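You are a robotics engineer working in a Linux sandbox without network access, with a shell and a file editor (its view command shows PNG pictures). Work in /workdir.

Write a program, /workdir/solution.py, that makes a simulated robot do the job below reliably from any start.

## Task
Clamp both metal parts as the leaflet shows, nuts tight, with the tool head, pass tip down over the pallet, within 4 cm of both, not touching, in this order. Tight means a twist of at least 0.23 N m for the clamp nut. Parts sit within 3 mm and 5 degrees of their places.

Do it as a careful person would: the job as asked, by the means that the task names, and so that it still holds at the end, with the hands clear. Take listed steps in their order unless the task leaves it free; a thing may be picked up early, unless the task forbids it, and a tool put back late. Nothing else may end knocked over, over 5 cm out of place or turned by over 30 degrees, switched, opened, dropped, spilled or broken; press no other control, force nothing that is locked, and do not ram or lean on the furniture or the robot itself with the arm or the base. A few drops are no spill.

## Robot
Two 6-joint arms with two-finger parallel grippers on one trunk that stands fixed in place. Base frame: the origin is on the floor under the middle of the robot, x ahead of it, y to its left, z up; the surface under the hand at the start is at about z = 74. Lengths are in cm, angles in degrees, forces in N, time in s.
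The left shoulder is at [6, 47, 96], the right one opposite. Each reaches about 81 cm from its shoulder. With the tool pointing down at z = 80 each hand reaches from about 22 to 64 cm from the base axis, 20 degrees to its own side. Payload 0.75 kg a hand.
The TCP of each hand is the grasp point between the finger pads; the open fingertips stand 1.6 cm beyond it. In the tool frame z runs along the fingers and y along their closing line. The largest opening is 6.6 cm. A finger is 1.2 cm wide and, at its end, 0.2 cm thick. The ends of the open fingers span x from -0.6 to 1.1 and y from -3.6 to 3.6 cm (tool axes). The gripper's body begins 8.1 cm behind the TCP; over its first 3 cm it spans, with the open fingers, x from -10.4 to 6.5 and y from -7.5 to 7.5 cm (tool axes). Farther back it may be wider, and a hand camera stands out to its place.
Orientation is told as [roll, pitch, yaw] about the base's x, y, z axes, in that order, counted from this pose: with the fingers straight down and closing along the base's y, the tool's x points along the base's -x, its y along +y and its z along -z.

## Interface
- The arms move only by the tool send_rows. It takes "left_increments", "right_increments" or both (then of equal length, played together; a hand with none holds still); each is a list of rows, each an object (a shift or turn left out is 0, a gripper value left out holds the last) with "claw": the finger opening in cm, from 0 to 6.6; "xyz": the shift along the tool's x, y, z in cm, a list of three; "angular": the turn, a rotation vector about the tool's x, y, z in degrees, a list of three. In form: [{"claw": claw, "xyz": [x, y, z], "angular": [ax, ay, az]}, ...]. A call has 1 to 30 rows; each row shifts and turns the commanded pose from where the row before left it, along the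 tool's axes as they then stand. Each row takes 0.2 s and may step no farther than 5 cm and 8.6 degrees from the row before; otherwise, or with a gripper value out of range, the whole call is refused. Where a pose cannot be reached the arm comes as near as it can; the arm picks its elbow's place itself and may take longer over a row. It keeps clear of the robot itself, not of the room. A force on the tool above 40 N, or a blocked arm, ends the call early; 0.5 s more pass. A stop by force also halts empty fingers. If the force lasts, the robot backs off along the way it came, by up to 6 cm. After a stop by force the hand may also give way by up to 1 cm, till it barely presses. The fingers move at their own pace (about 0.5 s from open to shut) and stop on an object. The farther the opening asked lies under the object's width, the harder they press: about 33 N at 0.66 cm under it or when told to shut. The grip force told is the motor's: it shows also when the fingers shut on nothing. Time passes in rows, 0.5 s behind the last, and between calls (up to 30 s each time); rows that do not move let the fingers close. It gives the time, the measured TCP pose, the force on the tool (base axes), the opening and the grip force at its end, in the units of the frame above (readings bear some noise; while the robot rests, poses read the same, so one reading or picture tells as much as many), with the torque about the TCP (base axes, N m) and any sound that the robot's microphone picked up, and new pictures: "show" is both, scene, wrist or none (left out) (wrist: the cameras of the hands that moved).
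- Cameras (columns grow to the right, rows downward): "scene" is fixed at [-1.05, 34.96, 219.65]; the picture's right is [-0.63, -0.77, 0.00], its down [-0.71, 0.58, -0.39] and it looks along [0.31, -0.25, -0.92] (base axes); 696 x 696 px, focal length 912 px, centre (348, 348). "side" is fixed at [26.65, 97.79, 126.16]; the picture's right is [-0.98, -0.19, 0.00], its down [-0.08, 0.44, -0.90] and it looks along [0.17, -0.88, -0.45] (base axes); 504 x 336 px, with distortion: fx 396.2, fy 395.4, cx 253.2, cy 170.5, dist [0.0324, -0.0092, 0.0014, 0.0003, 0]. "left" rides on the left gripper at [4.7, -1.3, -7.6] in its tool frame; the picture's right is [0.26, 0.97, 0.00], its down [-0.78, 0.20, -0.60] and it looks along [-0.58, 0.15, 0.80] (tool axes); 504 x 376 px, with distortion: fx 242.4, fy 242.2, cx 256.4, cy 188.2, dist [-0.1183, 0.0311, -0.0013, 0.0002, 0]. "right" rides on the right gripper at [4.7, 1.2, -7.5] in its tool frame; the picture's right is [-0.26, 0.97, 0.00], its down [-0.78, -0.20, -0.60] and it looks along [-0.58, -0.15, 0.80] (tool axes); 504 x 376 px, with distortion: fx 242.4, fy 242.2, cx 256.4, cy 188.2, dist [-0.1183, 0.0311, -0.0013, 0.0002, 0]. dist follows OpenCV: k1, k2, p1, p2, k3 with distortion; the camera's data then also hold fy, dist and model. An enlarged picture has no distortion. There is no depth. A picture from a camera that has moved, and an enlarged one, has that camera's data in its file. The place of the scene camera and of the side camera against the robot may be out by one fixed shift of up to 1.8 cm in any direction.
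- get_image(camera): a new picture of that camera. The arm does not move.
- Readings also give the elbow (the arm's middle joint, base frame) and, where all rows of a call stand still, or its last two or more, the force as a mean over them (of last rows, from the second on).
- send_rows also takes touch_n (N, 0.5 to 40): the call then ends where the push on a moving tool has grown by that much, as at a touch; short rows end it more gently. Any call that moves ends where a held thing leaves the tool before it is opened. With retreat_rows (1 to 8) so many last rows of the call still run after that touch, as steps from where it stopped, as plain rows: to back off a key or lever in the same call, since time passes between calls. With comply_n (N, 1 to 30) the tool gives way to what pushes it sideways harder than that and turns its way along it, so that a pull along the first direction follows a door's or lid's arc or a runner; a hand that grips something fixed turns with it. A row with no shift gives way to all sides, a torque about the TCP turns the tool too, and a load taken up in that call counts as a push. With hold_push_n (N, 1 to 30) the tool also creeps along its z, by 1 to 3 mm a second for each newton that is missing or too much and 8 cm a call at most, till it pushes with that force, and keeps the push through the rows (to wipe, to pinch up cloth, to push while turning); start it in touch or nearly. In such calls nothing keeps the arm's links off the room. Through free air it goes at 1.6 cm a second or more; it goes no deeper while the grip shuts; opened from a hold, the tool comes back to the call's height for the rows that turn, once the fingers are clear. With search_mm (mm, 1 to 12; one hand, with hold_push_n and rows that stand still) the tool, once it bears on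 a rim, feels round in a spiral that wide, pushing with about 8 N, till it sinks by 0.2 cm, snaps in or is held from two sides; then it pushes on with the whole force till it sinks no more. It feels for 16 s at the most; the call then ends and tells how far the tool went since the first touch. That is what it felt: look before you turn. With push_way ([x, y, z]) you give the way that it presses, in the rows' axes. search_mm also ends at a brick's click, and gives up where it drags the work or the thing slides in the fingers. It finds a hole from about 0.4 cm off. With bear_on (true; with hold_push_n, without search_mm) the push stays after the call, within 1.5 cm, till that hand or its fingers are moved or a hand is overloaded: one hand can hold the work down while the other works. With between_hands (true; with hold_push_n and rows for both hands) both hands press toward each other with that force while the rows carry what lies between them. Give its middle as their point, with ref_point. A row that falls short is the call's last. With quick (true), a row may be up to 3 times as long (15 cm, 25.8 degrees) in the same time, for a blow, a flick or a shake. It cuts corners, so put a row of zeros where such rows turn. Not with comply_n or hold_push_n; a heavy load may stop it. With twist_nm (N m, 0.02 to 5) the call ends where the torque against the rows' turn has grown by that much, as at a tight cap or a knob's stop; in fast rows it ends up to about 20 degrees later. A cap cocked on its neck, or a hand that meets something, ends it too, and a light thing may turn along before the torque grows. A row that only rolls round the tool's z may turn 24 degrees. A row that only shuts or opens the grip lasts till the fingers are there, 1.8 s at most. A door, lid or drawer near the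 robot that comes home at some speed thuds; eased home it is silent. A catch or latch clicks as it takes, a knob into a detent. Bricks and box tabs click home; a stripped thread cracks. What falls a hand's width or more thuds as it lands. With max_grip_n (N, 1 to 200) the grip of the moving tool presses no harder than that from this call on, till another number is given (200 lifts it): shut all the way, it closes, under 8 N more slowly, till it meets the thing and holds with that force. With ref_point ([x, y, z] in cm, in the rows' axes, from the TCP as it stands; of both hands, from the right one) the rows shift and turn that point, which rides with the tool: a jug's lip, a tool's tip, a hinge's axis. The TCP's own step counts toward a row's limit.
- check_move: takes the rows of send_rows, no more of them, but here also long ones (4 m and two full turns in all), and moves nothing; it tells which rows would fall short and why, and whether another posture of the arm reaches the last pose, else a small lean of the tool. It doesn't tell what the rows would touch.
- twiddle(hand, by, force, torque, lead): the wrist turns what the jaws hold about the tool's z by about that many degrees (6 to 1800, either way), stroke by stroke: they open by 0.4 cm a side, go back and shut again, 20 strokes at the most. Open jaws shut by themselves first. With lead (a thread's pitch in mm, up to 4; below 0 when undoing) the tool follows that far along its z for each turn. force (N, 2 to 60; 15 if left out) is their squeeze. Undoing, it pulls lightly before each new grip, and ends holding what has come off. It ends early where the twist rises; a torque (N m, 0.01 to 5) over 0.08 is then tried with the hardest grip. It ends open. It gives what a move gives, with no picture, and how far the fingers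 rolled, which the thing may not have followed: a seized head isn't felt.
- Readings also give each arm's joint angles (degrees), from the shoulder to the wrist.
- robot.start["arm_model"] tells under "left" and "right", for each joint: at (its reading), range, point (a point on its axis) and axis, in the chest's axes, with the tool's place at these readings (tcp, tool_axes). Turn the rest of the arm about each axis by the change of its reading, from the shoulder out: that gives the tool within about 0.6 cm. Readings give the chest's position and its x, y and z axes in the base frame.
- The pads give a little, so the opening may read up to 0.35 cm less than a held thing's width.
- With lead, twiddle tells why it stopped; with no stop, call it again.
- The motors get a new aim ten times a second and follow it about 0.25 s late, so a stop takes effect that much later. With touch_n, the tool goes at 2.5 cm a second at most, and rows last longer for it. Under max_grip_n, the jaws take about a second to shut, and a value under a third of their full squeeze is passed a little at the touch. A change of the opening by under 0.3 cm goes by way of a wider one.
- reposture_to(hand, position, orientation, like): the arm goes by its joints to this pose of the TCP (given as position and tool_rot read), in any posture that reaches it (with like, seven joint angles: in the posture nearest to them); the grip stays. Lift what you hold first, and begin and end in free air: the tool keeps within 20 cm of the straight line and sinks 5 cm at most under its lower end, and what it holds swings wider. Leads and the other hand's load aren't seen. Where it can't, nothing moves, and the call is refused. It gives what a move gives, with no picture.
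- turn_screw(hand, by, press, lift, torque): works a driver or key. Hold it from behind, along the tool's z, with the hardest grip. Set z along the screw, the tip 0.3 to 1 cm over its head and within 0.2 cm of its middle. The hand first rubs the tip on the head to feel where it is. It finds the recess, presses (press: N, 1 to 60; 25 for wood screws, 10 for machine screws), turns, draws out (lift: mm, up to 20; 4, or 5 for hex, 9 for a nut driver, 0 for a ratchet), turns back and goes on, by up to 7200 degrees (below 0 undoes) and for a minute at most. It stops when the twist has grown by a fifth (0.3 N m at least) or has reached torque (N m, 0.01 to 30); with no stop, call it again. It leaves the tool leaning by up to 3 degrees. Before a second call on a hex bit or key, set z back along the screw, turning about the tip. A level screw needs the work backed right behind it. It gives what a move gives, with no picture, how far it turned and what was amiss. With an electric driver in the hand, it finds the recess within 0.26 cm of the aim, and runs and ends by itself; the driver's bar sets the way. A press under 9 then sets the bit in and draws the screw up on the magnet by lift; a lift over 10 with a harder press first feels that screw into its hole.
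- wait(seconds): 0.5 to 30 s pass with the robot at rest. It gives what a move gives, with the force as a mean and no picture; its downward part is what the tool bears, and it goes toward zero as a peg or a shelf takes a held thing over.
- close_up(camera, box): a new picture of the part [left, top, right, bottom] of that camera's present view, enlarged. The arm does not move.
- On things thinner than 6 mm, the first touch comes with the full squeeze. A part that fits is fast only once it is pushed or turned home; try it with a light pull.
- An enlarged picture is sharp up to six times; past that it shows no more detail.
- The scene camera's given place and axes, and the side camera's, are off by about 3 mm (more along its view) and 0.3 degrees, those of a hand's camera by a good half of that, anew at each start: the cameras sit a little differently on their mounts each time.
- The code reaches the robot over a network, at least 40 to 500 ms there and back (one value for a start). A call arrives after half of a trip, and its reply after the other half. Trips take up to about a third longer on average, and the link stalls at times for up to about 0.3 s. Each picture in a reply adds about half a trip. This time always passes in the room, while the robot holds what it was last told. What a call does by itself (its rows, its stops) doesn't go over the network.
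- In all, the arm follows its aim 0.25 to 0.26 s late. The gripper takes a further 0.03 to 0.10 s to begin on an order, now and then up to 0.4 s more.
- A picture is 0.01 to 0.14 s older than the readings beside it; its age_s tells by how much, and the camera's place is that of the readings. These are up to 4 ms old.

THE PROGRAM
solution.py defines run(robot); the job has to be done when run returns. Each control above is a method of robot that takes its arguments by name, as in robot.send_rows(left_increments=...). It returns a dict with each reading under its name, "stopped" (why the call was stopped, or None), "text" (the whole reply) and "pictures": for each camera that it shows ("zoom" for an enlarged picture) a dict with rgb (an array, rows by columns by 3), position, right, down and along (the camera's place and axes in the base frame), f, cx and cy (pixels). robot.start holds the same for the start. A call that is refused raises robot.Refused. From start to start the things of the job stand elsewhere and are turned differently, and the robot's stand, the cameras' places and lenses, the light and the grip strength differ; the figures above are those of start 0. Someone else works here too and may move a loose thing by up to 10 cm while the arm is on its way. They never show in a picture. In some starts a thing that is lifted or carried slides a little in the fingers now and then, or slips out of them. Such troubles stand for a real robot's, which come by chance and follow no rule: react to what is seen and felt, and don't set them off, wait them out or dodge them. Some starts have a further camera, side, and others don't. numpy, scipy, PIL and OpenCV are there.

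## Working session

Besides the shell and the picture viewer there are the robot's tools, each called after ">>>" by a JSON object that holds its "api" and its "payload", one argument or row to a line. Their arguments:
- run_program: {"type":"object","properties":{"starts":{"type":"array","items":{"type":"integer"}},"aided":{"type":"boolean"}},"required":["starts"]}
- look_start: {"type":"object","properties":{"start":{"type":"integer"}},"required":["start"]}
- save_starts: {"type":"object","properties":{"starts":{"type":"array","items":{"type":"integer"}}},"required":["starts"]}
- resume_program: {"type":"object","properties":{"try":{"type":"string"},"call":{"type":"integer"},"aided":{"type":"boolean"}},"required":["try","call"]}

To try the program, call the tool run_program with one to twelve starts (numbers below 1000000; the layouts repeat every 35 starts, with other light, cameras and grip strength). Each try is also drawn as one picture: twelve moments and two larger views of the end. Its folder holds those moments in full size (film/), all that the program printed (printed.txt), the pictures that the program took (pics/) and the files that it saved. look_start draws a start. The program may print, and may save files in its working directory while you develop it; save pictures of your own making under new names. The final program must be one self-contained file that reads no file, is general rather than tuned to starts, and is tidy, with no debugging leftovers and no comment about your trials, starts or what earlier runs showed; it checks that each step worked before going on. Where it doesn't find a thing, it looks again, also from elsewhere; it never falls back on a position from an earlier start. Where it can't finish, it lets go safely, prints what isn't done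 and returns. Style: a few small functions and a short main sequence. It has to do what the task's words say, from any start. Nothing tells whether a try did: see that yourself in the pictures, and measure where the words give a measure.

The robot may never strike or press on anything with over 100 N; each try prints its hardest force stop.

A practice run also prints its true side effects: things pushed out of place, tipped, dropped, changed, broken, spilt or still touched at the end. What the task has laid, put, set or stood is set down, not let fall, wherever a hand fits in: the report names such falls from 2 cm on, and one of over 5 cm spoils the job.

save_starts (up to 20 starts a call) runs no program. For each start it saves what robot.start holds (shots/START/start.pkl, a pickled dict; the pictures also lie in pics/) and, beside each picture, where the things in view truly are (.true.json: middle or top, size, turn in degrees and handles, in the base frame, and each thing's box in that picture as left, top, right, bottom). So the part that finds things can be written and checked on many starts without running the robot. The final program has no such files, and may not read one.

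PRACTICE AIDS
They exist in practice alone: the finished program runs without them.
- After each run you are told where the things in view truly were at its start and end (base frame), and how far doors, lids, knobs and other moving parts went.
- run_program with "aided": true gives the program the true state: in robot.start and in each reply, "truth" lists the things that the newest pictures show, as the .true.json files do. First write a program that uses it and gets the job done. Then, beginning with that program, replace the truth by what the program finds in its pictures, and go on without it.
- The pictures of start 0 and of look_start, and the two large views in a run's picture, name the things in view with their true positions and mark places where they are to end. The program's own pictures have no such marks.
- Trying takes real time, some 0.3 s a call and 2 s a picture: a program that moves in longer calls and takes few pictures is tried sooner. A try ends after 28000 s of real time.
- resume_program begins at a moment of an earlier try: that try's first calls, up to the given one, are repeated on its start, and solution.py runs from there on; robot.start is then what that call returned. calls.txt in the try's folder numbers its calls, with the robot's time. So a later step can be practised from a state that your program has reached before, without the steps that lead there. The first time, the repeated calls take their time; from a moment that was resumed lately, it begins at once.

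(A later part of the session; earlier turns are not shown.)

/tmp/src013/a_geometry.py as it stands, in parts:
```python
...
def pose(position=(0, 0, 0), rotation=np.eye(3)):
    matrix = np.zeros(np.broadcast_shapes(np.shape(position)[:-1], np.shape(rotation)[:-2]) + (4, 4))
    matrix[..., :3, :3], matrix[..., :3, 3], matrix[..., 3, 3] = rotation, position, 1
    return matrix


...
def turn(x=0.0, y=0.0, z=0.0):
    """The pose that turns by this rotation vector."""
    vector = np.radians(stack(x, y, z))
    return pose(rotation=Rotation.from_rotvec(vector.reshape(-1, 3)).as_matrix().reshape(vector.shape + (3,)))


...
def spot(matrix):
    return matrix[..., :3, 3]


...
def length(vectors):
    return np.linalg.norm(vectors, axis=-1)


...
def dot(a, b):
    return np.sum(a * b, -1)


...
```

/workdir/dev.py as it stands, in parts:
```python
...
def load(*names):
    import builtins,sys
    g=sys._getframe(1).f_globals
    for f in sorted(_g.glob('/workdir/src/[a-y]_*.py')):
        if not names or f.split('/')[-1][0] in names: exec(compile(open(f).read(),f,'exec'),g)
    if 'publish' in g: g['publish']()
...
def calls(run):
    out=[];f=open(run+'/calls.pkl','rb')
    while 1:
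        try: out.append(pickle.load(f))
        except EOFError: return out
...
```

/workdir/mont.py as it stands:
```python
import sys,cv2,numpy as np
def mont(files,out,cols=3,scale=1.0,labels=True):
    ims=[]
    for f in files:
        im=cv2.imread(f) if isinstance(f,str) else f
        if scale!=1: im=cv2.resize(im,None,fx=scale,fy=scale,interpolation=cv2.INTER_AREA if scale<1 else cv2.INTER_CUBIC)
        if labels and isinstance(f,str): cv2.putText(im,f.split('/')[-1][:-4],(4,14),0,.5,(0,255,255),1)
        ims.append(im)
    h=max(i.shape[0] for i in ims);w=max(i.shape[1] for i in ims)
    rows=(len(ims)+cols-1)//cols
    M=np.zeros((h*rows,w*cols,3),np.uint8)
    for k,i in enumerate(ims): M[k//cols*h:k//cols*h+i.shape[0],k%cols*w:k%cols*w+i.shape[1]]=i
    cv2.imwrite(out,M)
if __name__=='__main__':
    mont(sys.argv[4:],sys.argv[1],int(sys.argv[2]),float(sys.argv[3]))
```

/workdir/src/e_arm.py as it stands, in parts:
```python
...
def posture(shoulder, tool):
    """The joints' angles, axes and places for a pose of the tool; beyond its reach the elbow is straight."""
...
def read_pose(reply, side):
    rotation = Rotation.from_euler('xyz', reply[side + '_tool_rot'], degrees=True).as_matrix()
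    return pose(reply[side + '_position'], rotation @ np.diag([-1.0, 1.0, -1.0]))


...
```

```bash
cd /workdir; cat > stops.py <<'E'
from dev import *; load()
import glob,os,re
np.set_printoptions(precision=1,suppress=True,linewidth=220,floatmode='fixed',sign=' ')
def moves(run):
    cs=calls(run);aim={};read={};last={}
    for s in ('left','right'): aim[s]=read[s]=read_pose(cs[0][2],s);last[s]=cs[0][2]
    for i,(name,kw,rep) in enumerate(cs):
        if name!='send_rows': continue
        s='left' if 'left_increments' in kw else 'right';sh=np.array([6.,47. if s=='left' else -47,96])
        path=[aim[s]]
        for r in kw[s+'_increments']: path.append(path[-1]@pose(r.get('xyz',(0,0,0)))@turn(*r.get('angular',(0,0,0))))
        new=read_pose(rep,s);st=rep['stopped'] or ('reach' if 'out of reach' in rep['text'] else None)
        yield dict(i=i,s=s,J=posture(sh,np.array(path))[0],q0=posture(sh,read[s])[0],q=posture(sh,new)[0],st=st,rep=rep,before=last[s],kw=kw,path=np.array(path),new=new,sh=sh)
        aim[s]=new if st else path[-1];read[s]=new;last[s]=rep
if __name__!='lib':
  for run in sorted(glob.glob(os.environ['R'])):
    n=0
    for m in moves(run):
        if m['st'] and 'torque' not in m['st']:
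            n+=1
            if n>int(os.environ.get('N',5)): continue
            k=re.search(r'row (\d+)',m['st']);k=int(k.group(1)) if k else 0;J=m['J'];s=m['s']
            print(run[14:],m['i'],s[0],f"w{m['rep'][s+'_grip_width']:.1f}",f'row{k}/{len(J)-1}','q',m['q'][1:3],'dJ',' '.join(f'{a:.1f},{b:.1f}' for a,b in np.diff(J,axis=0)[max(0,k-5):k,1:3]),'at',spot(m['new']),m['st'][30:60] if 'force' not in m['st'] else '')
E
R='runs/014_*' N=7 python3 - < stops.py
```

```text
11 676 l w0.0 row5/28 q [ 31.2  89.3] dJ 0.0,0.0 0.0,0.0 0.0,0.0 0.0,0.0 0.0,0.0 at [ 42.6  16.9  83.4] the held thing left the tool; 
11 915 r w4.6 row8/30 q [ 45.9  59.2] dJ -0.0,2.9 0.0,-0.5 0.0,0.0 -3.2,0.1 2.0,-0.0 at [ 43.4  10.1  91.2] 
11 918 r w4.6 row3/30 q [ 45.5  58.6] dJ -2.1,-0.1 2.0,0.1 0.0,0.0 at [ 46.7   5.7  90.5] 
11 919 r w4.6 row10/24 q [ 45.4  59.8] dJ 0.0,-0.5 0.0,0.0 -3.4,-0.0 2.0,0.0 0.0,0.0 at [ 46.4   5.1  89.7] 
11 943 r w4.6 row7/29 q [ 49.4  63.6] dJ 0.0,0.0 -0.2,-0.3 -0.2,-0.3 -0.2,-0.3 -0.2,-0.3 at [53.9 -9.8 81.3] 
11 944 r w4.6 row9/29 q [ 48.8  64.5] dJ 0.0,-0.5 0.0,0.0 -3.1,0.0 1.9,-0.0 0.0,0.0 at [ 53.4 -10.8  81.1] 
11 945 r w4.6 row9/27 q [ 48.5  62.6] dJ -0.2,-0.3 -0.2,-0.3 -0.2,-0.3 -0.2,-0.3 -0.2,-0.3 at [51.8 -7.0 82.6] 
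13 450 r w0.0 row11/19 q [ 35.5  84.1] dJ 2.1,-3.8 2.1,-3.8 2.1,-3.8 2.1,-3.8 2.1,-3.8 at [ 45.3 -18.7  82.1] : the held thing left the tool
13 475 r w0.0 row10/14 q [ 39.9  76.1] dJ 3.0,-5.5 3.0,-5.5 2.9,-5.5 2.9,-5.5 2.9,-5.5 at [36.6 -5.5 82.1] : the held thing left the tool
13 1063 r w4.5 row9/30 q [ 41.7  72.9] dJ 0.0,-0.5 0.0,0.0 -2.9,0.0 2.0,-0.0 0.0,0.0 at [ 49.5   3.8  91.4] 
13 1065 r w4.5 row8/30 q [ 41.5  72.9] dJ 0.0,1.8 0.0,-0.5 0.0,0.0 -2.9,-0.1 2.0,0.0 at [ 50.4   1.7  90.3] 
13 1066 r w4.5 row16/24 q [ 39.5  74.8] dJ -0.0,-0.5 0.0,0.0 -3.4,0.0 2.0,-0.0 0.0,0.0 at [ 50.0   0.6  90.8] 
13 1113 r w4.5 row9/30 q [ 42.3  72.6] dJ 0.0,-0.5 0.0,0.0 -2.9,-0.0 2.0,0.0 0.0,0.0 at [ 49.4   3.8  90.7] 
13 1115 r w4.5 row5/30 q [ 42.1  71.1] dJ -0.8,-0.5 0.0,0.0 -0.9,-0.0 2.0,0.0 0.0,0.0 at [ 49.7   3.1  90.8] 
14 945 r w2.7 row11/28 q [ 52.9  49.0] dJ 0.0,0.0 0.0,0.0 0.0,0.0 0.0,0.0 0.0,0.0 at [45.7 -3.5 83.3] 
14 1025 r w4.5 row29/30 q [ 51.3  58.1] dJ -0.0,-0.5 0.0,0.0 -2.7,0.1 2.1,-0.1 0.0,0.0 at [ 44.3  15.0  91.2] 
14 1027 r w4.5 row4/30 q [ 51.2  56.5] dJ -0.6,-0.3 0.0,0.0 -0.7,0.0 2.1,-0.0 at [ 44.0  15.0  91.3] 
14 1028 r w4.5 row4/24 q [ 51.2  57.0] dJ -2.7,0.3 -2.3,-0.4 2.1,0.0 0.0,0.0 at [ 44.0  14.6  90.9] 
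14 1029 r w4.5 row12/30 q [ 51.1  56.8] dJ 0.0,-0.5 0.0,0.0 -2.8,0.0 2.1,0.0 0.0,0.0 at [ 42.7  14.7  90.0] 
14 1030 r w4.5 row10/24 q [ 50.9  57.9] dJ 0.0,-0.5 0.0,0.0 -3.7,0.0 2.1,-0.0 0.0,0.0 at [ 42.6  14.1  89.3] 
14 1031 r w4.5 row9/30 q [ 50.6  56.4] dJ 2.1,0.0 0.0,0.0 0.0,1.3 -0.0,-0.5 0.0,0.0 at [ 41.5  14.3  89.4] 
18 774 r w0.0 row8/28 q [ 53.6  49.0] dJ 0.0,0.0 0.0,0.0 0.0,0.0 0.0,0.0 0.0,0.0 at [49.9 -3.6 83.0]  the held thing left the tool;
18 775 r w4.9 row7/7 q [ 53.5  49.9] dJ 0.0,0.0 0.0,0.0 0.0,0.0 0.0,0.0 0.0,0.0 at [49.5 -5.0 82.5] 
18 961 l w4.5 row21/21 q [ 50.7  70.8] dJ -2.6,0.0 0.0,0.0 -0.7,-0.0 -0.6,-0.1 0.0,0.0 at [34.2 -7.2 76.6] 
18 963 l w4.5 row2/2 q [ 49.1  71.2] dJ -1.6,-0.4 0.0,0.0 at [34.4 -7.2 78.0] 
18 964 l w4.5 row9/29 q [ 48.8  72.2] dJ -0.0,-0.5 0.0,0.0 -3.2,0.0 1.9,-0.0 0.0,0.0 at [34.4 -6.2 77.5] 
18 989 l w4.5 row19/21 q [ 50.7  71.2] dJ -0.0,-0.5 0.0,0.0 -2.6,0.0 0.0,0.0 -0.6,-0.0 at [34.3 -7.6 76.7] 
18 990 l w4.5 row10/10 q [ 50.3  71.1] dJ 0.0,0.0 -2.8,0.0 0.0,0.0 -0.9,-0.0 0.0,0.0 at [34.2 -6.8 76.8] 
19 519 r w3.2 row1/3 q [ 63.7  42.7] dJ 0.0,0.0 at [ 66.8 -38.8  75.7] 
19 701 l w0.0 row8/28 q [ 53.4  48.4] dJ 0.0,0.0 0.0,0.0 0.0,0.0 0.0,0.0 0.0,0.0 at [ 49.8   2.4  83.8] the held thing left the tool; 
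19 719 l w0.0 row7/28 q [ 52.9  50.2] dJ 0.0,0.0 0.0,0.0 0.0,0.0 0.0,0.0 0.0,0.0 at [ 50.0   2.3  83.5] the held thing left the tool; 
19 762 l w0.0 row8/28 q [ 53.2  50.5] dJ 0.0,0.0 0.0,0.0 0.0,0.0 0.0,0.0 0.0,0.0 at [ 49.9   2.2  83.0] the held thing left the tool; 
19 763 l w4.8 row7/7 q [ 53.3  51.0] dJ 0.0,0.0 0.0,0.0 0.0,0.0 0.0,0.0 0.0,0.0 at [ 49.0   2.7  82.5] 
2 851 r w4.5 row17/25 q [ 43.8  63.9] dJ -0.0,-0.4 0.0,0.0 -2.9,0.1 2.1,-0.1 0.0,0.0 at [ 34.5  14.8  91.1] 
2 853 r w4.5 row2/30 q [ 43.8  62.6] dJ -1.9,-0.0 2.0,0.0 at [ 34.9  14.0  91.2] 
2 854 r w4.5 row14/24 q [ 43.5  64.3] dJ 0.0,0.0 0.0,1.5 -0.0,-0.5 0.0,0.0 -3.4,0.0 at [ 34.8  13.0  90.0] 
2 855 r w4.5 row6/30 q [ 43.4  62.4] dJ -2.2,-1.8 0.0,0.0 -2.2,-0.0 2.0,0.0 0.0,0.0 at [ 35.3  11.9  90.2] 
2 856 r w4.5 row16/24 q [ 42.0  64.6] dJ 0.0,-0.5 0.0,0.0 -3.3,0.0 2.0,-0.0 0.0,0.0 at [ 35.1  10.7  90.1] 
2 857 r w4.5 row6/30 q [ 41.2  62.8] dJ -2.1,-1.9 0.0,0.0 -2.3,-0.0 1.9,0.0 0.0,0.0 at [ 35.6   9.7  91.2] 
2 861 r w4.5 row5/30 q [ 49.9  66.0] dJ -3.1,-0.2 -2.7,-0.9 -2.4,-1.2 0.0,0.0 -1.1,-0.1 at [ 47.9   0.7  80.5] 
4 726 l w2.4 row6/6 q [ 51.2  53.6] dJ 0.0,0.0 0.0,0.0 0.0,0.0 0.0,0.0 0.0,0.0 at [ 43.9   2.8  82.6] 
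4 877 l w4.6 row25/27 q [ 58.4  57.5] dJ 0.0,-0.5 0.0,0.0 -2.5,0.0 0.0,0.0 -0.5,-0.0 at [ 55.6   6.7  77.7] 
4 878 l w4.6 row15/17 q [ 58.1  57.7] dJ 0.0,-0.5 0.0,0.0 -2.9,0.0 1.9,-0.0 0.0,0.0 at [ 55.1   6.9  77.6] 
4 879 l w4.6 row9/17 q [ 57.9  57.8] dJ 0.0,-0.5 0.0,0.0 -2.8,-0.0 1.9,-0.0 0.0,0.0 at [ 55.1   7.1  77.7] 
4 909 l w4.5 row29/30 q [ 62.8  51.3] dJ 0.0,-0.5 0.0,0.0 -2.5,-0.1 1.9,0.1 0.0,0.0 at [ 55.6   7.0  77.1] 
4 910 l w4.5 row10/10 q [ 62.6  51.6] dJ 0.0,0.0 -2.8,0.0 0.0,0.0 -0.8,-0.1 0.0,0.0 at [ 55.2   7.4  77.0] 
4 911 l w4.5 row4/4 q [ 62.6  51.3] dJ -3.7,-0.1 -0.8,-0.4 -0.7,-0.1 0.0,0.0 at [ 55.2   7.4  77.0] 
6 591 r w0.0 row12/25 q [ 44.7  62.0] dJ -0.2,-0.3 -0.2,-0.3 -0.2,-0.2 -0.1,-0.2 -0.1,-0.2 at [ 57.3 -37.4  85.6] : the held thing left the tool
```

```bash
cd /workdir; cat > /tmp/x.py <<'E'
__name__='lib';exec(open('stops.py').read())
for run,lo,hi in (('runs/014_start13',1040,1070),('runs/014_start18',955,966)):
  for m in moves(run):
    if lo<=m['i']<=hi:
        s=m['s'];F=np.array(m['rep'][s+'_wrist_force']);T=np.array(m['rep'][s+'_wrist_torque'])
        q,ax,pv=posture(m['sh'],m['new']);tau=[dot(ax[:,k],T+np.cross(spot(m['new'])-pv[:,k],F)/100) for k in range(6)]
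        Fw=F
        print(m['i'],f"w{m['rep'][s+'_grip_width']:.1f}",len(m['J'])-1,'q',q,'lag',m['J'][-1]-q,'F',F,f'{length(F):.0f}','T',T,'tau',np.array(tau),'STOP' if m['st'] else '')
print([m['rep']['text'] for m in moves('runs/014_start13') if m['i']==1063][0])
E
python3 - < /tmp/x.py
```

```text
Traceback (most recent call last):
  File "<stdin>", line 1, in <module>
  File "<string>", line 16, in <module>
KeyError: 'R'
```

```bash
cd /workdir; sed -i "s/^if __name__!='lib':/if 'R' in os.environ:/" stops.py; python3 - < /tmp/x.py
```

```text
1040 w4.5 3 q [  9.8  34.4  99.1   8.2  28.3 -21.3] lag [ 0.0  0.4  1.1 -2.8 -0.7  3.5] F [ 2.1  0.7  5.8] 6 T [-0.1  0.3  0.1] tau [ 0.2 -3.0 -2.2  0.0 -0.4 -0.0] 
1041 w4.5 7 q [  9.8  30.3  98.4   6.8  33.3 -20.1] lag [ 0.1 -2.8  0.4 -2.5 -0.6  3.4] F [ -1.0  -0.1 -15.3] 15 T [ 0.1 -0.3 -0.0] tau [ 0.0  7.5  4.6 -0.1  0.8  0.0] 
1043 w4.5 30 q [ 34.9  34.9  77.8  47.8  30.3  74.3] lag [ 0.3 -0.8 -0.6 -0.6 -1.5  1.7] F [-9.5 -7.0 -5.2] 13 T [-0.1  0.1  0.2] tau [ 0.9  3.8  5.2 -0.8  2.2 -0.1] 
1044 w4.5 30 q [  42.9   38.8   72.5   63.1   26.3  101.0] lag [-0.0  0.9 -1.5 -0.7 -0.7  2.0] F [-4.7 -5.6 -0.2] 7 T [-0.1  0.1  0.3] tau [ 0.2  0.4  1.8 -0.4  1.0 -0.1] 
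1047 w4.5 3 q [ 42.9  40.0  72.6  67.6  27.0  97.3] lag [-0.0  0.6 -0.7  0.2 -0.9  1.0] F [-3.3 -1.6  0.9] 4 T [-0.1 -0.2 -0.2] tau [ 0.8 -0.6  0.3 -0.1  0.2 -0.1] 
1050 w4.5 19 q [ 42.3  41.6  72.7  70.7  26.5  94.4] lag [-0.2  0.4 -1.2 -0.5 -0.9  1.8] F [-13.4 -10.9  -0.5] 17 T [ 0.0 -0.1 -0.3] tau [ 1.8  0.9  4.0 -0.5  1.7  0.0] 
1053 w4.5 2 q [ 43.0  41.9  72.7  70.6  25.8  94.3] lag [ 0.1  0.4 -1.0 -0.6 -1.2  1.7] F [-5.8 -7.3  0.0] 9 T [ 0.0  0.2  0.2] tau [ 0.1  0.6  2.2 -0.3  1.0  0.1] 
1054 w4.5 2 q [ 42.9  41.9  72.7  69.9  25.7  95.0] lag [-0.3  0.4 -0.9  0.2 -0.5  0.9] F [-10.0  -8.0  -0.2] 13 T [-0.0 -0.1 -0.2] tau [ 1.4  0.6  2.9 -0.4  1.3  0.1] 
1055 w4.5 2 q [ 42.9  41.9  72.6  69.7  25.7  95.2] lag [ 0.1  0.4 -0.9  0.4 -0.9  0.7] F [-9.0 -8.3  0.1] 12 T [-0.1  0.0  0.2] tau [ 1.2  0.6  2.8 -0.5  1.4 -0.1] 
1056 w4.5 2 q [ 42.9  41.9  72.7  70.0  25.7  94.8] lag [ 0.2  0.3 -0.9  0.0 -1.1  1.1] F [ 0.2 -1.4 -0.1] 1 T [-0.1  0.1  0.3] tau [-0.4  0.2  0.3 -0.2  0.2 -0.1] 
1057 w4.5 2 q [ 42.9  42.0  72.7  70.3  25.6  94.5] lag [ 0.2  0.5 -1.0 -0.3 -1.3  1.4] F [-6.0 -7.7  0.8] 10 T [-0.1  0.1  0.3] tau [ 0.1  0.0  2.0 -0.4  1.1 -0.1] 
1058 w4.5 2 q [ 43.0  42.1  72.7  71.2  25.5  93.4] lag [ 0.2  0.6 -1.0 -1.2 -1.2  2.4] F [-0.3 -1.0  0.6] 1 T [-0.1  0.1  0.3] tau [ 0.0 -0.2  0.1 -0.1  0.3 -0.1] 
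1059 w4.5 2 q [ 42.8  42.1  72.8  71.1  25.9  93.8] lag [-0.3  0.5 -1.1 -1.0 -0.5  2.4] F [-2.1 -0.2 -0.3] 2 T [-0.1 -0.2 -0.2] tau [ 0.8  0.2  0.4 -0.1  0.1 -0.0] 
1061 w4.5 6 q [ 42.6  41.9  71.7  66.6  27.6  99.2] lag [-0.2 -4.4 -1.7 -1.1 -0.9  2.1] F [ 17.9  16.4 -21.4] 32 T [-0.0  0.1  0.1] tau [-1.9 13.3  3.7 -0.8 -2.0 -0.0] 
1063 w4.5 30 q [ 42.0  41.7  72.9  68.0  27.8  97.1] lag [-2.0 -6.7  5.3  4.9 -0.7 -5.1] F [ 2.7  3.2 -1.3] 4 T [-0.0 -0.0 -0.2] tau [-0.1  0.7 -0.4  0.1 -0.5  0.0] STOP
1064 w4.5 4 q [  42.1   41.6   72.1   62.4   28.5  103.2] lag [-0.0 -5.1 -0.9 -0.1  0.7  0.4] F [ 17.5  15.0 -23.6] 33 T [ 0.0 -0.1 -0.2] tau [-2.6 14.4  4.4 -1.0 -2.3  0.0] 
1065 w4.5 30 q [ 40.2  41.5  72.9  59.3  30.0  95.6] lag [ -6.0  -7.3   3.9 -10.3   2.7 -21.1] F [ 4.0  1.9  0.9] 5 T [-0.1  0.1  0.3] tau [-0.8 -0.7 -1.2  0.1 -0.5 -0.1] STOP
1066 w4.5 24 q [ 39.4  39.5  74.8  57.2  31.6  97.3] lag [-0.8 -4.7  1.8 -0.6  0.3  0.7] F [-4.9 -2.6 -0.3] 6 T [-0.0 -0.2 -0.2] tau [ 0.9  0.3  1.3 -0.2  0.6  0.0] STOP
1067 w4.5 30 q [ 32.7  33.4  77.4  42.8  37.4  74.4] lag [-0.1 -1.2 -0.5 -0.4  0.5  0.5] F [ 6.9  5.9 -6.7] 11 T [ 0.0 -0.2 -0.2] tau [-0.2  3.7  0.3 -0.1 -1.1  0.0] 
1068 w4.5 30 q [  9.7  19.2  92.0   6.4  50.1 -17.6] lag [ 0.0 -2.1 -0.4 -1.3  0.7  0.1] F [19.1  4.5 -7.8] 21 T [ 0.1 -0.3 -0.1] tau [ 0.2  3.0 -3.4  0.2 -3.5  0.1] 
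1069 w4.5 6 q [  9.7  30.7  99.0   9.2  31.6 -21.4] lag [ 0.1  0.3 -0.1 -1.6  0.4  0.8] F [ 3.5 -0.3  2.3] 4 T [-0.1  0.3  0.1] tau [-0.4 -1.3 -1.6 -0.1 -0.5 -0.1] 
956 w6.6 4 q [-62.4  50.0  70.8  -0.5  31.0  -5.2] lag [-0.2 -0.1  1.7 -1.9 -1.1  1.9] F [ 2.6 -2.8  4.1] 6 T [ 0.4  0.3 -0.0] tau [ 0.6 -2.7 -2.2  0.1 -0.5 -0.0] 
957 w6.6 2 q [-62.5  50.7  70.9   0.1  31.0  -5.7] lag [-0.2 -0.1  1.6 -1.9 -0.7  1.8] F [ 1.8 -1.9  4.6] 5 T [-0.0  0.1  0.0] tau [ 0.5 -3.3 -2.4  0.0 -0.9 -0.0] 
958 w6.6 2 q [-62.5  51.0  70.9   1.1  30.9  -6.9] lag [-0.1 -0.1  1.6 -2.5 -1.4  2.6] F [-3.3  7.8  5.1] 10 T [-0.1 -0.0  0.0] tau [ 0.5 -1.6  0.9  0.0  0.9 -0.1] 
959 w6.6 2 q [-62.5  51.0  71.0   0.7  30.5  -6.4] lag [-0.1 -0.2  1.5 -2.8 -1.4  2.7] F [-1.8  2.8  4.1] 5 T [ 0.4  0.1  0.0] tau [-0.2 -1.5  0.1  0.0  0.6  0.0] 
960 w4.5 3 q [-62.5  51.1  70.9   0.2  30.5  -5.9] lag [-0.2 -0.2  1.6 -2.2 -1.4  2.2] F [-3.9  8.3  4.4] 10 T [-0.3 -0.1  0.0] tau [ 0.3 -1.3  1.2  0.0  0.9 -0.0] 
961 w4.5 21 q [-62.6  50.7  70.8   0.6  33.3  -6.3] lag [ 0.4 -7.0  1.3 -3.1  0.1  3.1] F [ 4.1 -5.7  0.0] 7 T [ 0.4  0.3  0.0] tau [ 0.7 -0.8 -1.8 -0.0 -0.8 -0.1] STOP
962 w4.5 10 q [-62.4  49.2  71.3   0.1  35.9  -5.9] lag [ 0.1 -4.1 -0.6  0.3  0.1 -0.2] F [  9.7 -20.0 -21.1] 31 T [ 0.1  0.1 -0.0] tau [-0.4  8.8 -0.2 -0.1 -2.2  0.0] 
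963 w4.5 2 q [-62.4  49.1  71.2   0.6  33.9  -5.9] lag [ 0.1 -5.6 -0.9  0.1 -0.5  0.1] F [-5.2 10.3 -1.0] 12 T [-0.3 -0.2  0.0] tau [ 0.1  2.3  3.8  0.0  1.8  0.0] STOP
964 w4.5 29 q [-62.0  48.8  72.2   0.7  35.0  -5.7] lag [ 0.9 -7.2  3.2 -1.0  1.2  1.5] F [ 1.9 -4.4 -0.1] 5 T [ 0.3  0.2  0.0] tau [-0.2 -0.5 -1.2 -0.1 -0.5 -0.1] STOP
965 w4.5 3 q [-62.6  48.7  71.4   0.0  33.3  -5.6] lag [-0.1 -3.8 -0.7  0.1 -0.0 -0.1] F [  4.1  -6.5 -16.5] 18 T [ 0.1  0.1  0.0] tau [ 0.4  8.9  3.4 -0.0  0.2 -0.0] 
time_s: 1776.3
left_position: [27.27, 51.72, 99.96]
left_tool_rot: [-4.1, 0.7, 14.9]
left_wrist_force: [0.1, -0.8, 0.2]
left_wrist_torque: [0.0, 0.01, 0.0]
left_grip_width: 6.6
left_finger_force: 0.1
left_joint angles: [-16.3, -25.2, 0.0, 126.4, 4.2, 79.7, -2.2]
left_elbow: [-1.1, 44.89, 125.69]
right_position: [49.45, 3.83, 91.41]
right_tool_rot: [0.2, 58.2, -107.1]
right_wrist_force: [2.7, 3.2, -1.3]
right_wrist_torque: [-0.02, -0.04, -0.16]
right_grip_width: 4.55
right_finger_force: 28.0
right_joint angles: [42.0, 41.8, 0.0, 72.8, 68.1, 27.9, 97.0]
right_elbow: [24.11, -30.59, 114.41]
right joints allow a turn about the tool's z of: [80.0, -270.0]
chest position: [0.0, -0.0, 96.0]
chest axes: [[1.0, 0.0, -0.0001], [0.0, 1.0, 0.0], [0.0001, 0.0, 1.0]]
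stops so far: 1, the hardest at 40 N
stopped in row 9 (right hand): the force on the tool passed its limit at 40 N (the readings are from after the stop); the commanded pose is now the measured one
```

```bash
cd /workdir; wc -l src/*.py exp/main.py; ls runs | tail -15
```

```text
   111 src/a_geometry.py
    78 src/a_z_note.py
    78 src/b_shape.py
   124 src/c_models.py
   239 src/d_view.py
   275 src/e_arm.py
   232 src/f_bench.py
   104 src/g_pallet.py
   112 src/h_kinds.py
   121 src/i_plan.py
   288 src/j_survey.py
   410 src/k_handle.py
    91 src/m_job.py
    32 exp/main.py
  2295 total
014_start18
014_start19
014_start2
014_start4
014_start6
014_start8
999_start10
999_start15
999_start17
999_start19
999_start2
999_start5
999_start6
999_start7
999_start9
```

```bash
cd /workdir; cat src/e_arm.py
```

```text
# ---------------------------------------------------------------- arms

UPPER_ARM, FOREARM, WRIST, CRANK = 30.59, 30.0, 19.97, 11.3
LIMITS = np.array([[-170, 170], [-100, 69.2], [34, 165], [-120, 120], [10, 122], [-171, 171]])
MOUNTS = {'left': pose((4.712, -1.251, -7.471)) @ turn(-31.168, -23.956, 72.464),
          'right': pose((4.727, 1.252, -7.599)) @ turn(-25.667, -33.353, 100.806)}
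OPEN, TRUNK, SPAN = 6.6, 18.0, 59.4
HEAVY = 4.0  # The things that are wider than this are the heavy ones.


def tool_at(shoulder, joints):
    """The tool's pose. The joints: waist, shoulder, elbow, forearm roll, wrist pitch, twist."""
    waist, lift, bend, roll, pitch, twist = np.moveaxis(joints, -1, 0)
    elbow = pose(shoulder) @ turn(z=waist) @ turn(y=lift + CRANK - 90) @ shift(x=UPPER_ARM) @ turn(y=bend - CRANK)
    return elbow @ shift(x=FOREARM) @ turn(x=roll) @ turn(y=pitch) @ shift(x=WRIST) @ turn(x=twist) @ turn(y=90)


def posture(shoulder, tool):
    """The joints' angles, axes and places for a pose of the tool; beyond its reach the elbow is straight."""
    x, y, z = (axis(tool, k) for k in range(3))
    wrist = spot(tool) - WRIST * z
    arm = wrist - shoulder
    span = length(arm)
    slope = np.arcsin(arm[..., 2] / span)
    upper, fore = (np.arccos(np.clip((a * a + span * span - b * b) / (2 * a * span), -1, 1))
                   for a, b in ((UPPER_ARM, FOREARM), (FOREARM, UPPER_ARM)))
    out = unit(arm * (1, 1, 0))
    side = np.cross(UP, out)
    forearm = out * np.cos(fore - slope)[..., None] - UP * np.sin(fore - slope)[..., None]
    joints = stack(heading(arm), 90 - CRANK - np.degrees(slope + upper), np.degrees(upper + fore) + CRANK,
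                   np.degrees(np.arctan2(dot(z, side), -dot(z, np.cross(forearm, side)))), angle(z, forearm),
                   np.degrees(np.arctan2(dot(forearm, y), -dot(forearm, x))))
    axes = stack(UP, side, side, forearm, unit(np.cross(forearm, z)), z)
    return joints, axes, stack(shoulder, shoulder, wrist - FOREARM * forearm, wrist, wrist, wrist)


def read_pose(reply, side):
    rotation = Rotation.from_euler('xyz', reply[side + '_tool_rot'], degrees=True).as_matrix()
    return pose(reply[side + '_position'], rotation @ np.diag([-1.0, 1.0, -1.0]))


class Misreading:
    """How the hand truly lies against its reading. A Kalman filter learns it from views of the pallet.

    Its state: turns about the joints' axes at the tool, offsets of the joints, of the base and of the tool,
    and a rest that holds only near the pose of the last view.
    """
    SPREAD = np.array([1, 1.5, 1.5, 3.5, 1.5, 1.5] + [0.3] * 6 + [2, 2, 0.4, 0.4, 0.4, 3]
                      + [0.15] * 3 + [0.3] * 3 + [0.15] * 3 + [0.4] * 3)
    MIDDLE = np.array([45.0, 0.0, 80.0])

    def __init__(self, shoulder):
        self.shoulder, self.last = shoulder, np.eye(4)
        self.state, self.doubt = np.zeros(30), np.diag(self.SPREAD ** 2)

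    def nearness(self, read):
        return np.exp(-distance(read, self.last) / 25 - turn_between(read, self.last) / 90)

    def slopes(self, read, nearness):
        _, axes, points = posture(self.shoulder, read)
        swing = np.radians(np.cross(axes, spot(read)[..., None] - points, axis=-2))
        own, none = read[..., :3, :3], 0 * read[..., :3, :3]
        same = none + np.eye(3)
        lever = np.radians(np.cross(same, (spot(read) - self.MIDDLE)[..., None], axis=-2))
        near = same * np.asarray(nearness)[..., None, None]
        return np.block([[0 * axes, swing, same, lever, own, none, near, none],
                         [axes, axes, none, same, none, own, none, near]])

    def true(self, read):
        return about(spot(read), self.slopes(read, self.nearness(read)) @ self.state) @ read

    def reading(self, true, rounds=3):
        read = true
        for _ in range(rounds):
            read = read @ inverse(self.true(read)) @ true
        return read

    def spread(self, read):
        """How unsure the true pose is: three shifts and three turns."""
        nearness = self.nearness(read)
        slopes = self.slopes(read, nearness)
        return np.sqrt(np.diag(slopes @ self.doubt @ slopes.T) + (1 - nearness ** 2) * self.SPREAD[24:] ** 2)

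    def drop_base_offset(self):
        """Forget the base's offset along the table, and tell how all that was seen moves with that."""
        offset = self.state[12:18] * (1, 1, 0, 0, 0, 1)
        self.state[12:18] -= offset
        return inverse(about(self.MIDDLE, offset))

    def learn(self, read, true, information, pivot):
        """Take in that the hand truly lay there; the information is about its motion round the pivot."""
        keep = np.r_[np.ones(24), np.full(6, self.nearness(read))]
        self.state, self.last = self.state * keep, read
        self.doubt = self.doubt * np.outer(keep, keep) + np.diag((1 - keep ** 2) * self.SPREAD ** 2)
        believed = self.true(read)
        miss = np.r_[spot(true) - spot(believed), turn_of(true @ inverse(believed))]
        carry = np.eye(6)
        carry[:3, 3:] = np.radians(np.cross(np.eye(3), pivot - spot(believed))).T
        noise = np.linalg.inv(carry.T @ information @ carry + 1e-3 * np.eye(6)) + np.diag([0.02] * 3 + [0.06] * 3) ** 2
        slopes = self.slopes(read, 1.0)
        gain = self.doubt @ slopes.T @ np.linalg.inv(slopes @ self.doubt @ slopes.T + noise)
        self.state, self.doubt = self.state + gain @ miss, self.doubt - gain @ slopes @ self.doubt


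class Arm:
    """One arm with its gripper and camera. Poses given to it are true ones; aim and read are the robot's."""

    def __init__(self, robot, side):
        self.robot, self.side = robot, side
        self.sign = 1 if side == 'left' else -1
        self.shoulder = np.array([6.0, 47.0 * self.sign, 96.0])
        self.misreading, self.mount = Misreading(self.shoulder), MOUNTS[side]
        self.lens = robot.start['pictures'][side]
        self.take(robot.start)
        self.aim, self.slack = self.read, np.zeros(6)
        self.told_mount = inverse(self.read) @ camera_of(self.lens)

    def take(self, reply):
        self.reply, self.read = reply, read_pose(reply, self.side)
        self.width = reply[self.side + '_grip_width']

    @property
    def tool(self):
        return self.misreading.true(self.read)

    @property
    def laden(self):
        return self.width > HEAVY and self.reply[self.side + '_finger_force'] > 10

    def joints(self, read):
        return posture(self.shoulder, read)[0]

    def lag(self, joints, slack):
        """How far the joints trail their aims; slack runs from -1 to 1 with the way they last moved."""
        load = length((spot(tool_at(self.shoulder, joints)) - self.shoulder)[..., :2])[..., None] / 20 - 1.55
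        bias = np.array([0, 0, 0.1, 0, -0.1, 0]) + load * np.array([0, -0.55, 0, 0, 0, 0])
        band = np.array([0.17, 0.8, 0.35, 0.08, 0.15, 0.08]) + load * np.array([0, 0.3, 0, 0, 0, 0])
        return bias + slack * band + self.laden * (slack * (0, 0.2, 0, 0, 0, 0) - np.array([0, 0.5, 0.2, 0, 0.1, 0]))

    def send(self, rows, aim, **options):
        """Send rows that end at this aim. Tells why the arm did not get there, if it did not."""
        self.take(self.robot.send_rows(**{self.side + '_increments': rows}, **options))
        stopped = self.reply['stopped'] or ('out of reach' if 'out of reach' in self.reply['text'] else None)
        note('STOP', self.side, stopped[:110], spot(self.read)) if stopped else None
        self.aim, self.slack = (self.read, np.zeros(6)) if stopped else (aim, self.slack)
        return stopped

    def play(self, aims, claw=None):
        """Send the arm through these aims, with the fingers set anew at the outset if an opening is given."""
        steps = []
        for before, after in zip([self.aim, *aims], aims):
            count = int(max(distance(before, after) / 4.8, turn_between(before, after) / 8.3)) + 1
            steps.extend(blend(before, after, np.arange(1, count + 1) / count))
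        for first in range(0, len(steps), 30):
            batch = np.array(steps[first:first + 30])
            moves = inverse(np.array([self.aim, *batch[:-1]])) @ batch
            rows = [{'xyz': spot(move).tolist(), 'angular': turn_of(move).tolist()} for move in moves]
            if claw is not None:
                rows[0]['claw'] = float(np.clip(claw, 0, OPEN))
            stopped = self.send(rows, batch[-1])
            if stopped:
                return stopped
        return None

    def stretched(self, joints):
        """Whether the friction of shoulder and elbow, where they turn opposite ways, would read as a collision."""
        return joints[2] < (80 if self.laden else 54)

    def stairs(self, joints):
        """The joints' path, on which a stretched arm turns shoulder and elbow by turns, first the one that lifts."""
        for before, after in zip(joints, joints[1:]):
            change = (after - before)[1:3]
            if change.prod() >= 0 or not self.stretched(np.minimum(before, after)):
                yield after
                continue
            steps = np.linspace(before, after, int(np.min(np.abs(change) / (2.2, 4.4))) + 2)
            for start, end in zip(steps, steps[1:]):
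                corner = (start + end) / 2
                lift = np.abs(end - start)[1:3] / 2
                yield corner - (0, *lift, 0, -lift.sum() * np.cos(np.radians(corner[3])), 0)
                yield end

    def follow(self, path, claw=None):
        """Move through free air along a path of readings, leading each joint by its friction."""
        joints = self.joints(np.array([self.read, *path]))
        joints[1:, 2] = np.maximum(joints[1:, 2], LIMITS[2, 0] - 6)
        marks, before, aims = joints[0], joints[0], []
        for now in self.stairs(joints):
            moved = np.abs(now - marks) > 0.07
            slack, marks = np.where(moved, np.sign(now - marks), self.slack), np.where(moved, now, marks)
            if slack[1] * slack[2] < 0 and self.stretched(now):
                busy, idle = (1, 2) if abs(now - before)[1] > abs(now - before)[2] else (2, 1)
                self.slack[idle] = slack[idle] = 0.3 * slack[busy]
                aims += [before + self.lag(before, self.slack)] * 2
            self.slack, before = slack, now
            aims.append(now + self.lag(now, slack))
        stopped = self.play(tool_at(self.shoulder, np.array(aims + aims[-1:])), claw)
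        if not stopped:
            self.aim = self.aim_to_stay()
        return stopped

    def aim_to_stay(self):
        """The aim that goes with the present reading while nothing touches the hand."""
        joints = self.joints(self.read)
        return tool_at(self.shoulder, joints + self.lag(joints, self.slack))

    def push(self):
        """How far the hand is held up over its aim; each cm makes about 5 N."""
        return self.aim_to_stay()[2, 3] - self.aim[2, 3]

    def twisting(self):
        """The torque, in N m, that the hand puts on what it turns clockwise."""
        return -dot(self.reply[self.side + '_wrist_torque'], axis(self.read, 2))

    def relax(self):
        self.slack = np.zeros(6)
        self.play([self.aim_to_stay()] * 2)

    def nudge(self, goal, point):
        """Move towards a pose close by, so that above all this point, which rides with the tool, gets there.

        The wrist does it, with the shoulder for the way down, as a joint that turns back first has to take up its
        play. The elbow is kept taut against a push from below.
        """
        joints, axes, pivots = posture(self.shoulder, self.read)
        motion, weights = goal @ inverse(self.tool), np.array([30, 30, 12, 1, 1, 1])
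        slopes = np.vstack([np.radians(np.cross(axes, point[:, None] - pivots, axis=0)), axes])
        wanted = np.r_[apply(motion, point) - point, turn_of(motion)]
        used, change = [1, 3 if joints[4] > 30 else 0, 4, 5], np.zeros(6)
        change[used] = lsq_linear(weights[:, None] * slopes[:, used], weights * wanted, ([0, -2, -2, -4], [2, 2, 2, 4])).x
        slack = np.where(np.abs(change) > 0.05, np.sign(change), self.slack)
        slack[1:3] = 1
        change += self.lag(joints, slack) - self.lag(joints, self.slack)
        self.slack = slack
        return self.play([tool_at(self.shoulder, self.joints(self.aim) + change)] * 2)

    def grip(self, width):
        self.play([self.aim] * 3, width)

    def roll(self, twist, step=23.5, claw=None, **options):
        """Turn the last joint to this angle, once the fingers have got to their opening if one is given."""
        degrees = twist - self.joints(self.aim)[5]
        count = int(abs(degrees) / step) + 1
        rows = [{'claw': claw}] * (claw is not None) + [{'angular': [0, 0, degrees / count]}] * count
        return self.send(rows + [{'xyz': [0, 0, 0]}] * 2, self.aim @ turn(z=degrees), **options)

    def swing(self, start, end, step=3.5):
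        """Readings on the way that the joints take from one pose to another, the height changing evenly."""
        joints = self.joints(np.array([start, end]))
        shares = np.linspace(0, 1, 41)
        poses = tool_at(self.shoulder, joints[0] + np.outer(shares, joints[1] - joints[0]))
        pace = max(distance(poses[:-1], poses[1:]).max() / step, turn_between(poses[:-1], poses[1:]).max() / 7.5)
        count = int(40 * pace) + 1
        shares = np.arange(1, count + 1) / count
        poses = tool_at(self.shoulder, joints[0] + np.outer(shares, joints[1] - joints[0]))
        poses[:, 2, 3] = start[2, 3] + shares * (end[2, 3] - start[2, 3])
        return poses

    def look(self, points=None, blockers=()):
        """A picture that these points fill, or the whole view."""
        size = np.array(self.lens['rgb'].shape[1::-1], float)
        low, high = np.zeros(2), size
        if points is not None:
            local = apply(inverse(self.tool @ self.mount), points)
            flat = local[:, :2] / np.maximum(local[:, 2:], 1)
            flat *= 1 + self.lens['dist'][0] * np.minimum(dot(flat, flat), 1)[:, None]
            pixels = np.clip(flat * self.lens['f'] + (self.lens['cx'], self.lens['cy']), 0, size)
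            half = size / 2 * np.clip(np.max(np.ptp(pixels, axis=0) / size), 0.2, 1)
            low = np.clip((pixels.min(0) + pixels.max(0)) / 2 - half, 0, size - 2 * half)
            high = low + 2 * half
        picture = self.robot.close_up(camera=self.side, box=[int(c) for c in (*low, *high)])['pictures']['zoom']
        self.read = camera_of(picture) @ inverse(self.told_mount)
        return View(picture, self.tool @ self.mount, [(hand_shape(self.width), self.tool, 0.1), *blockers])
```

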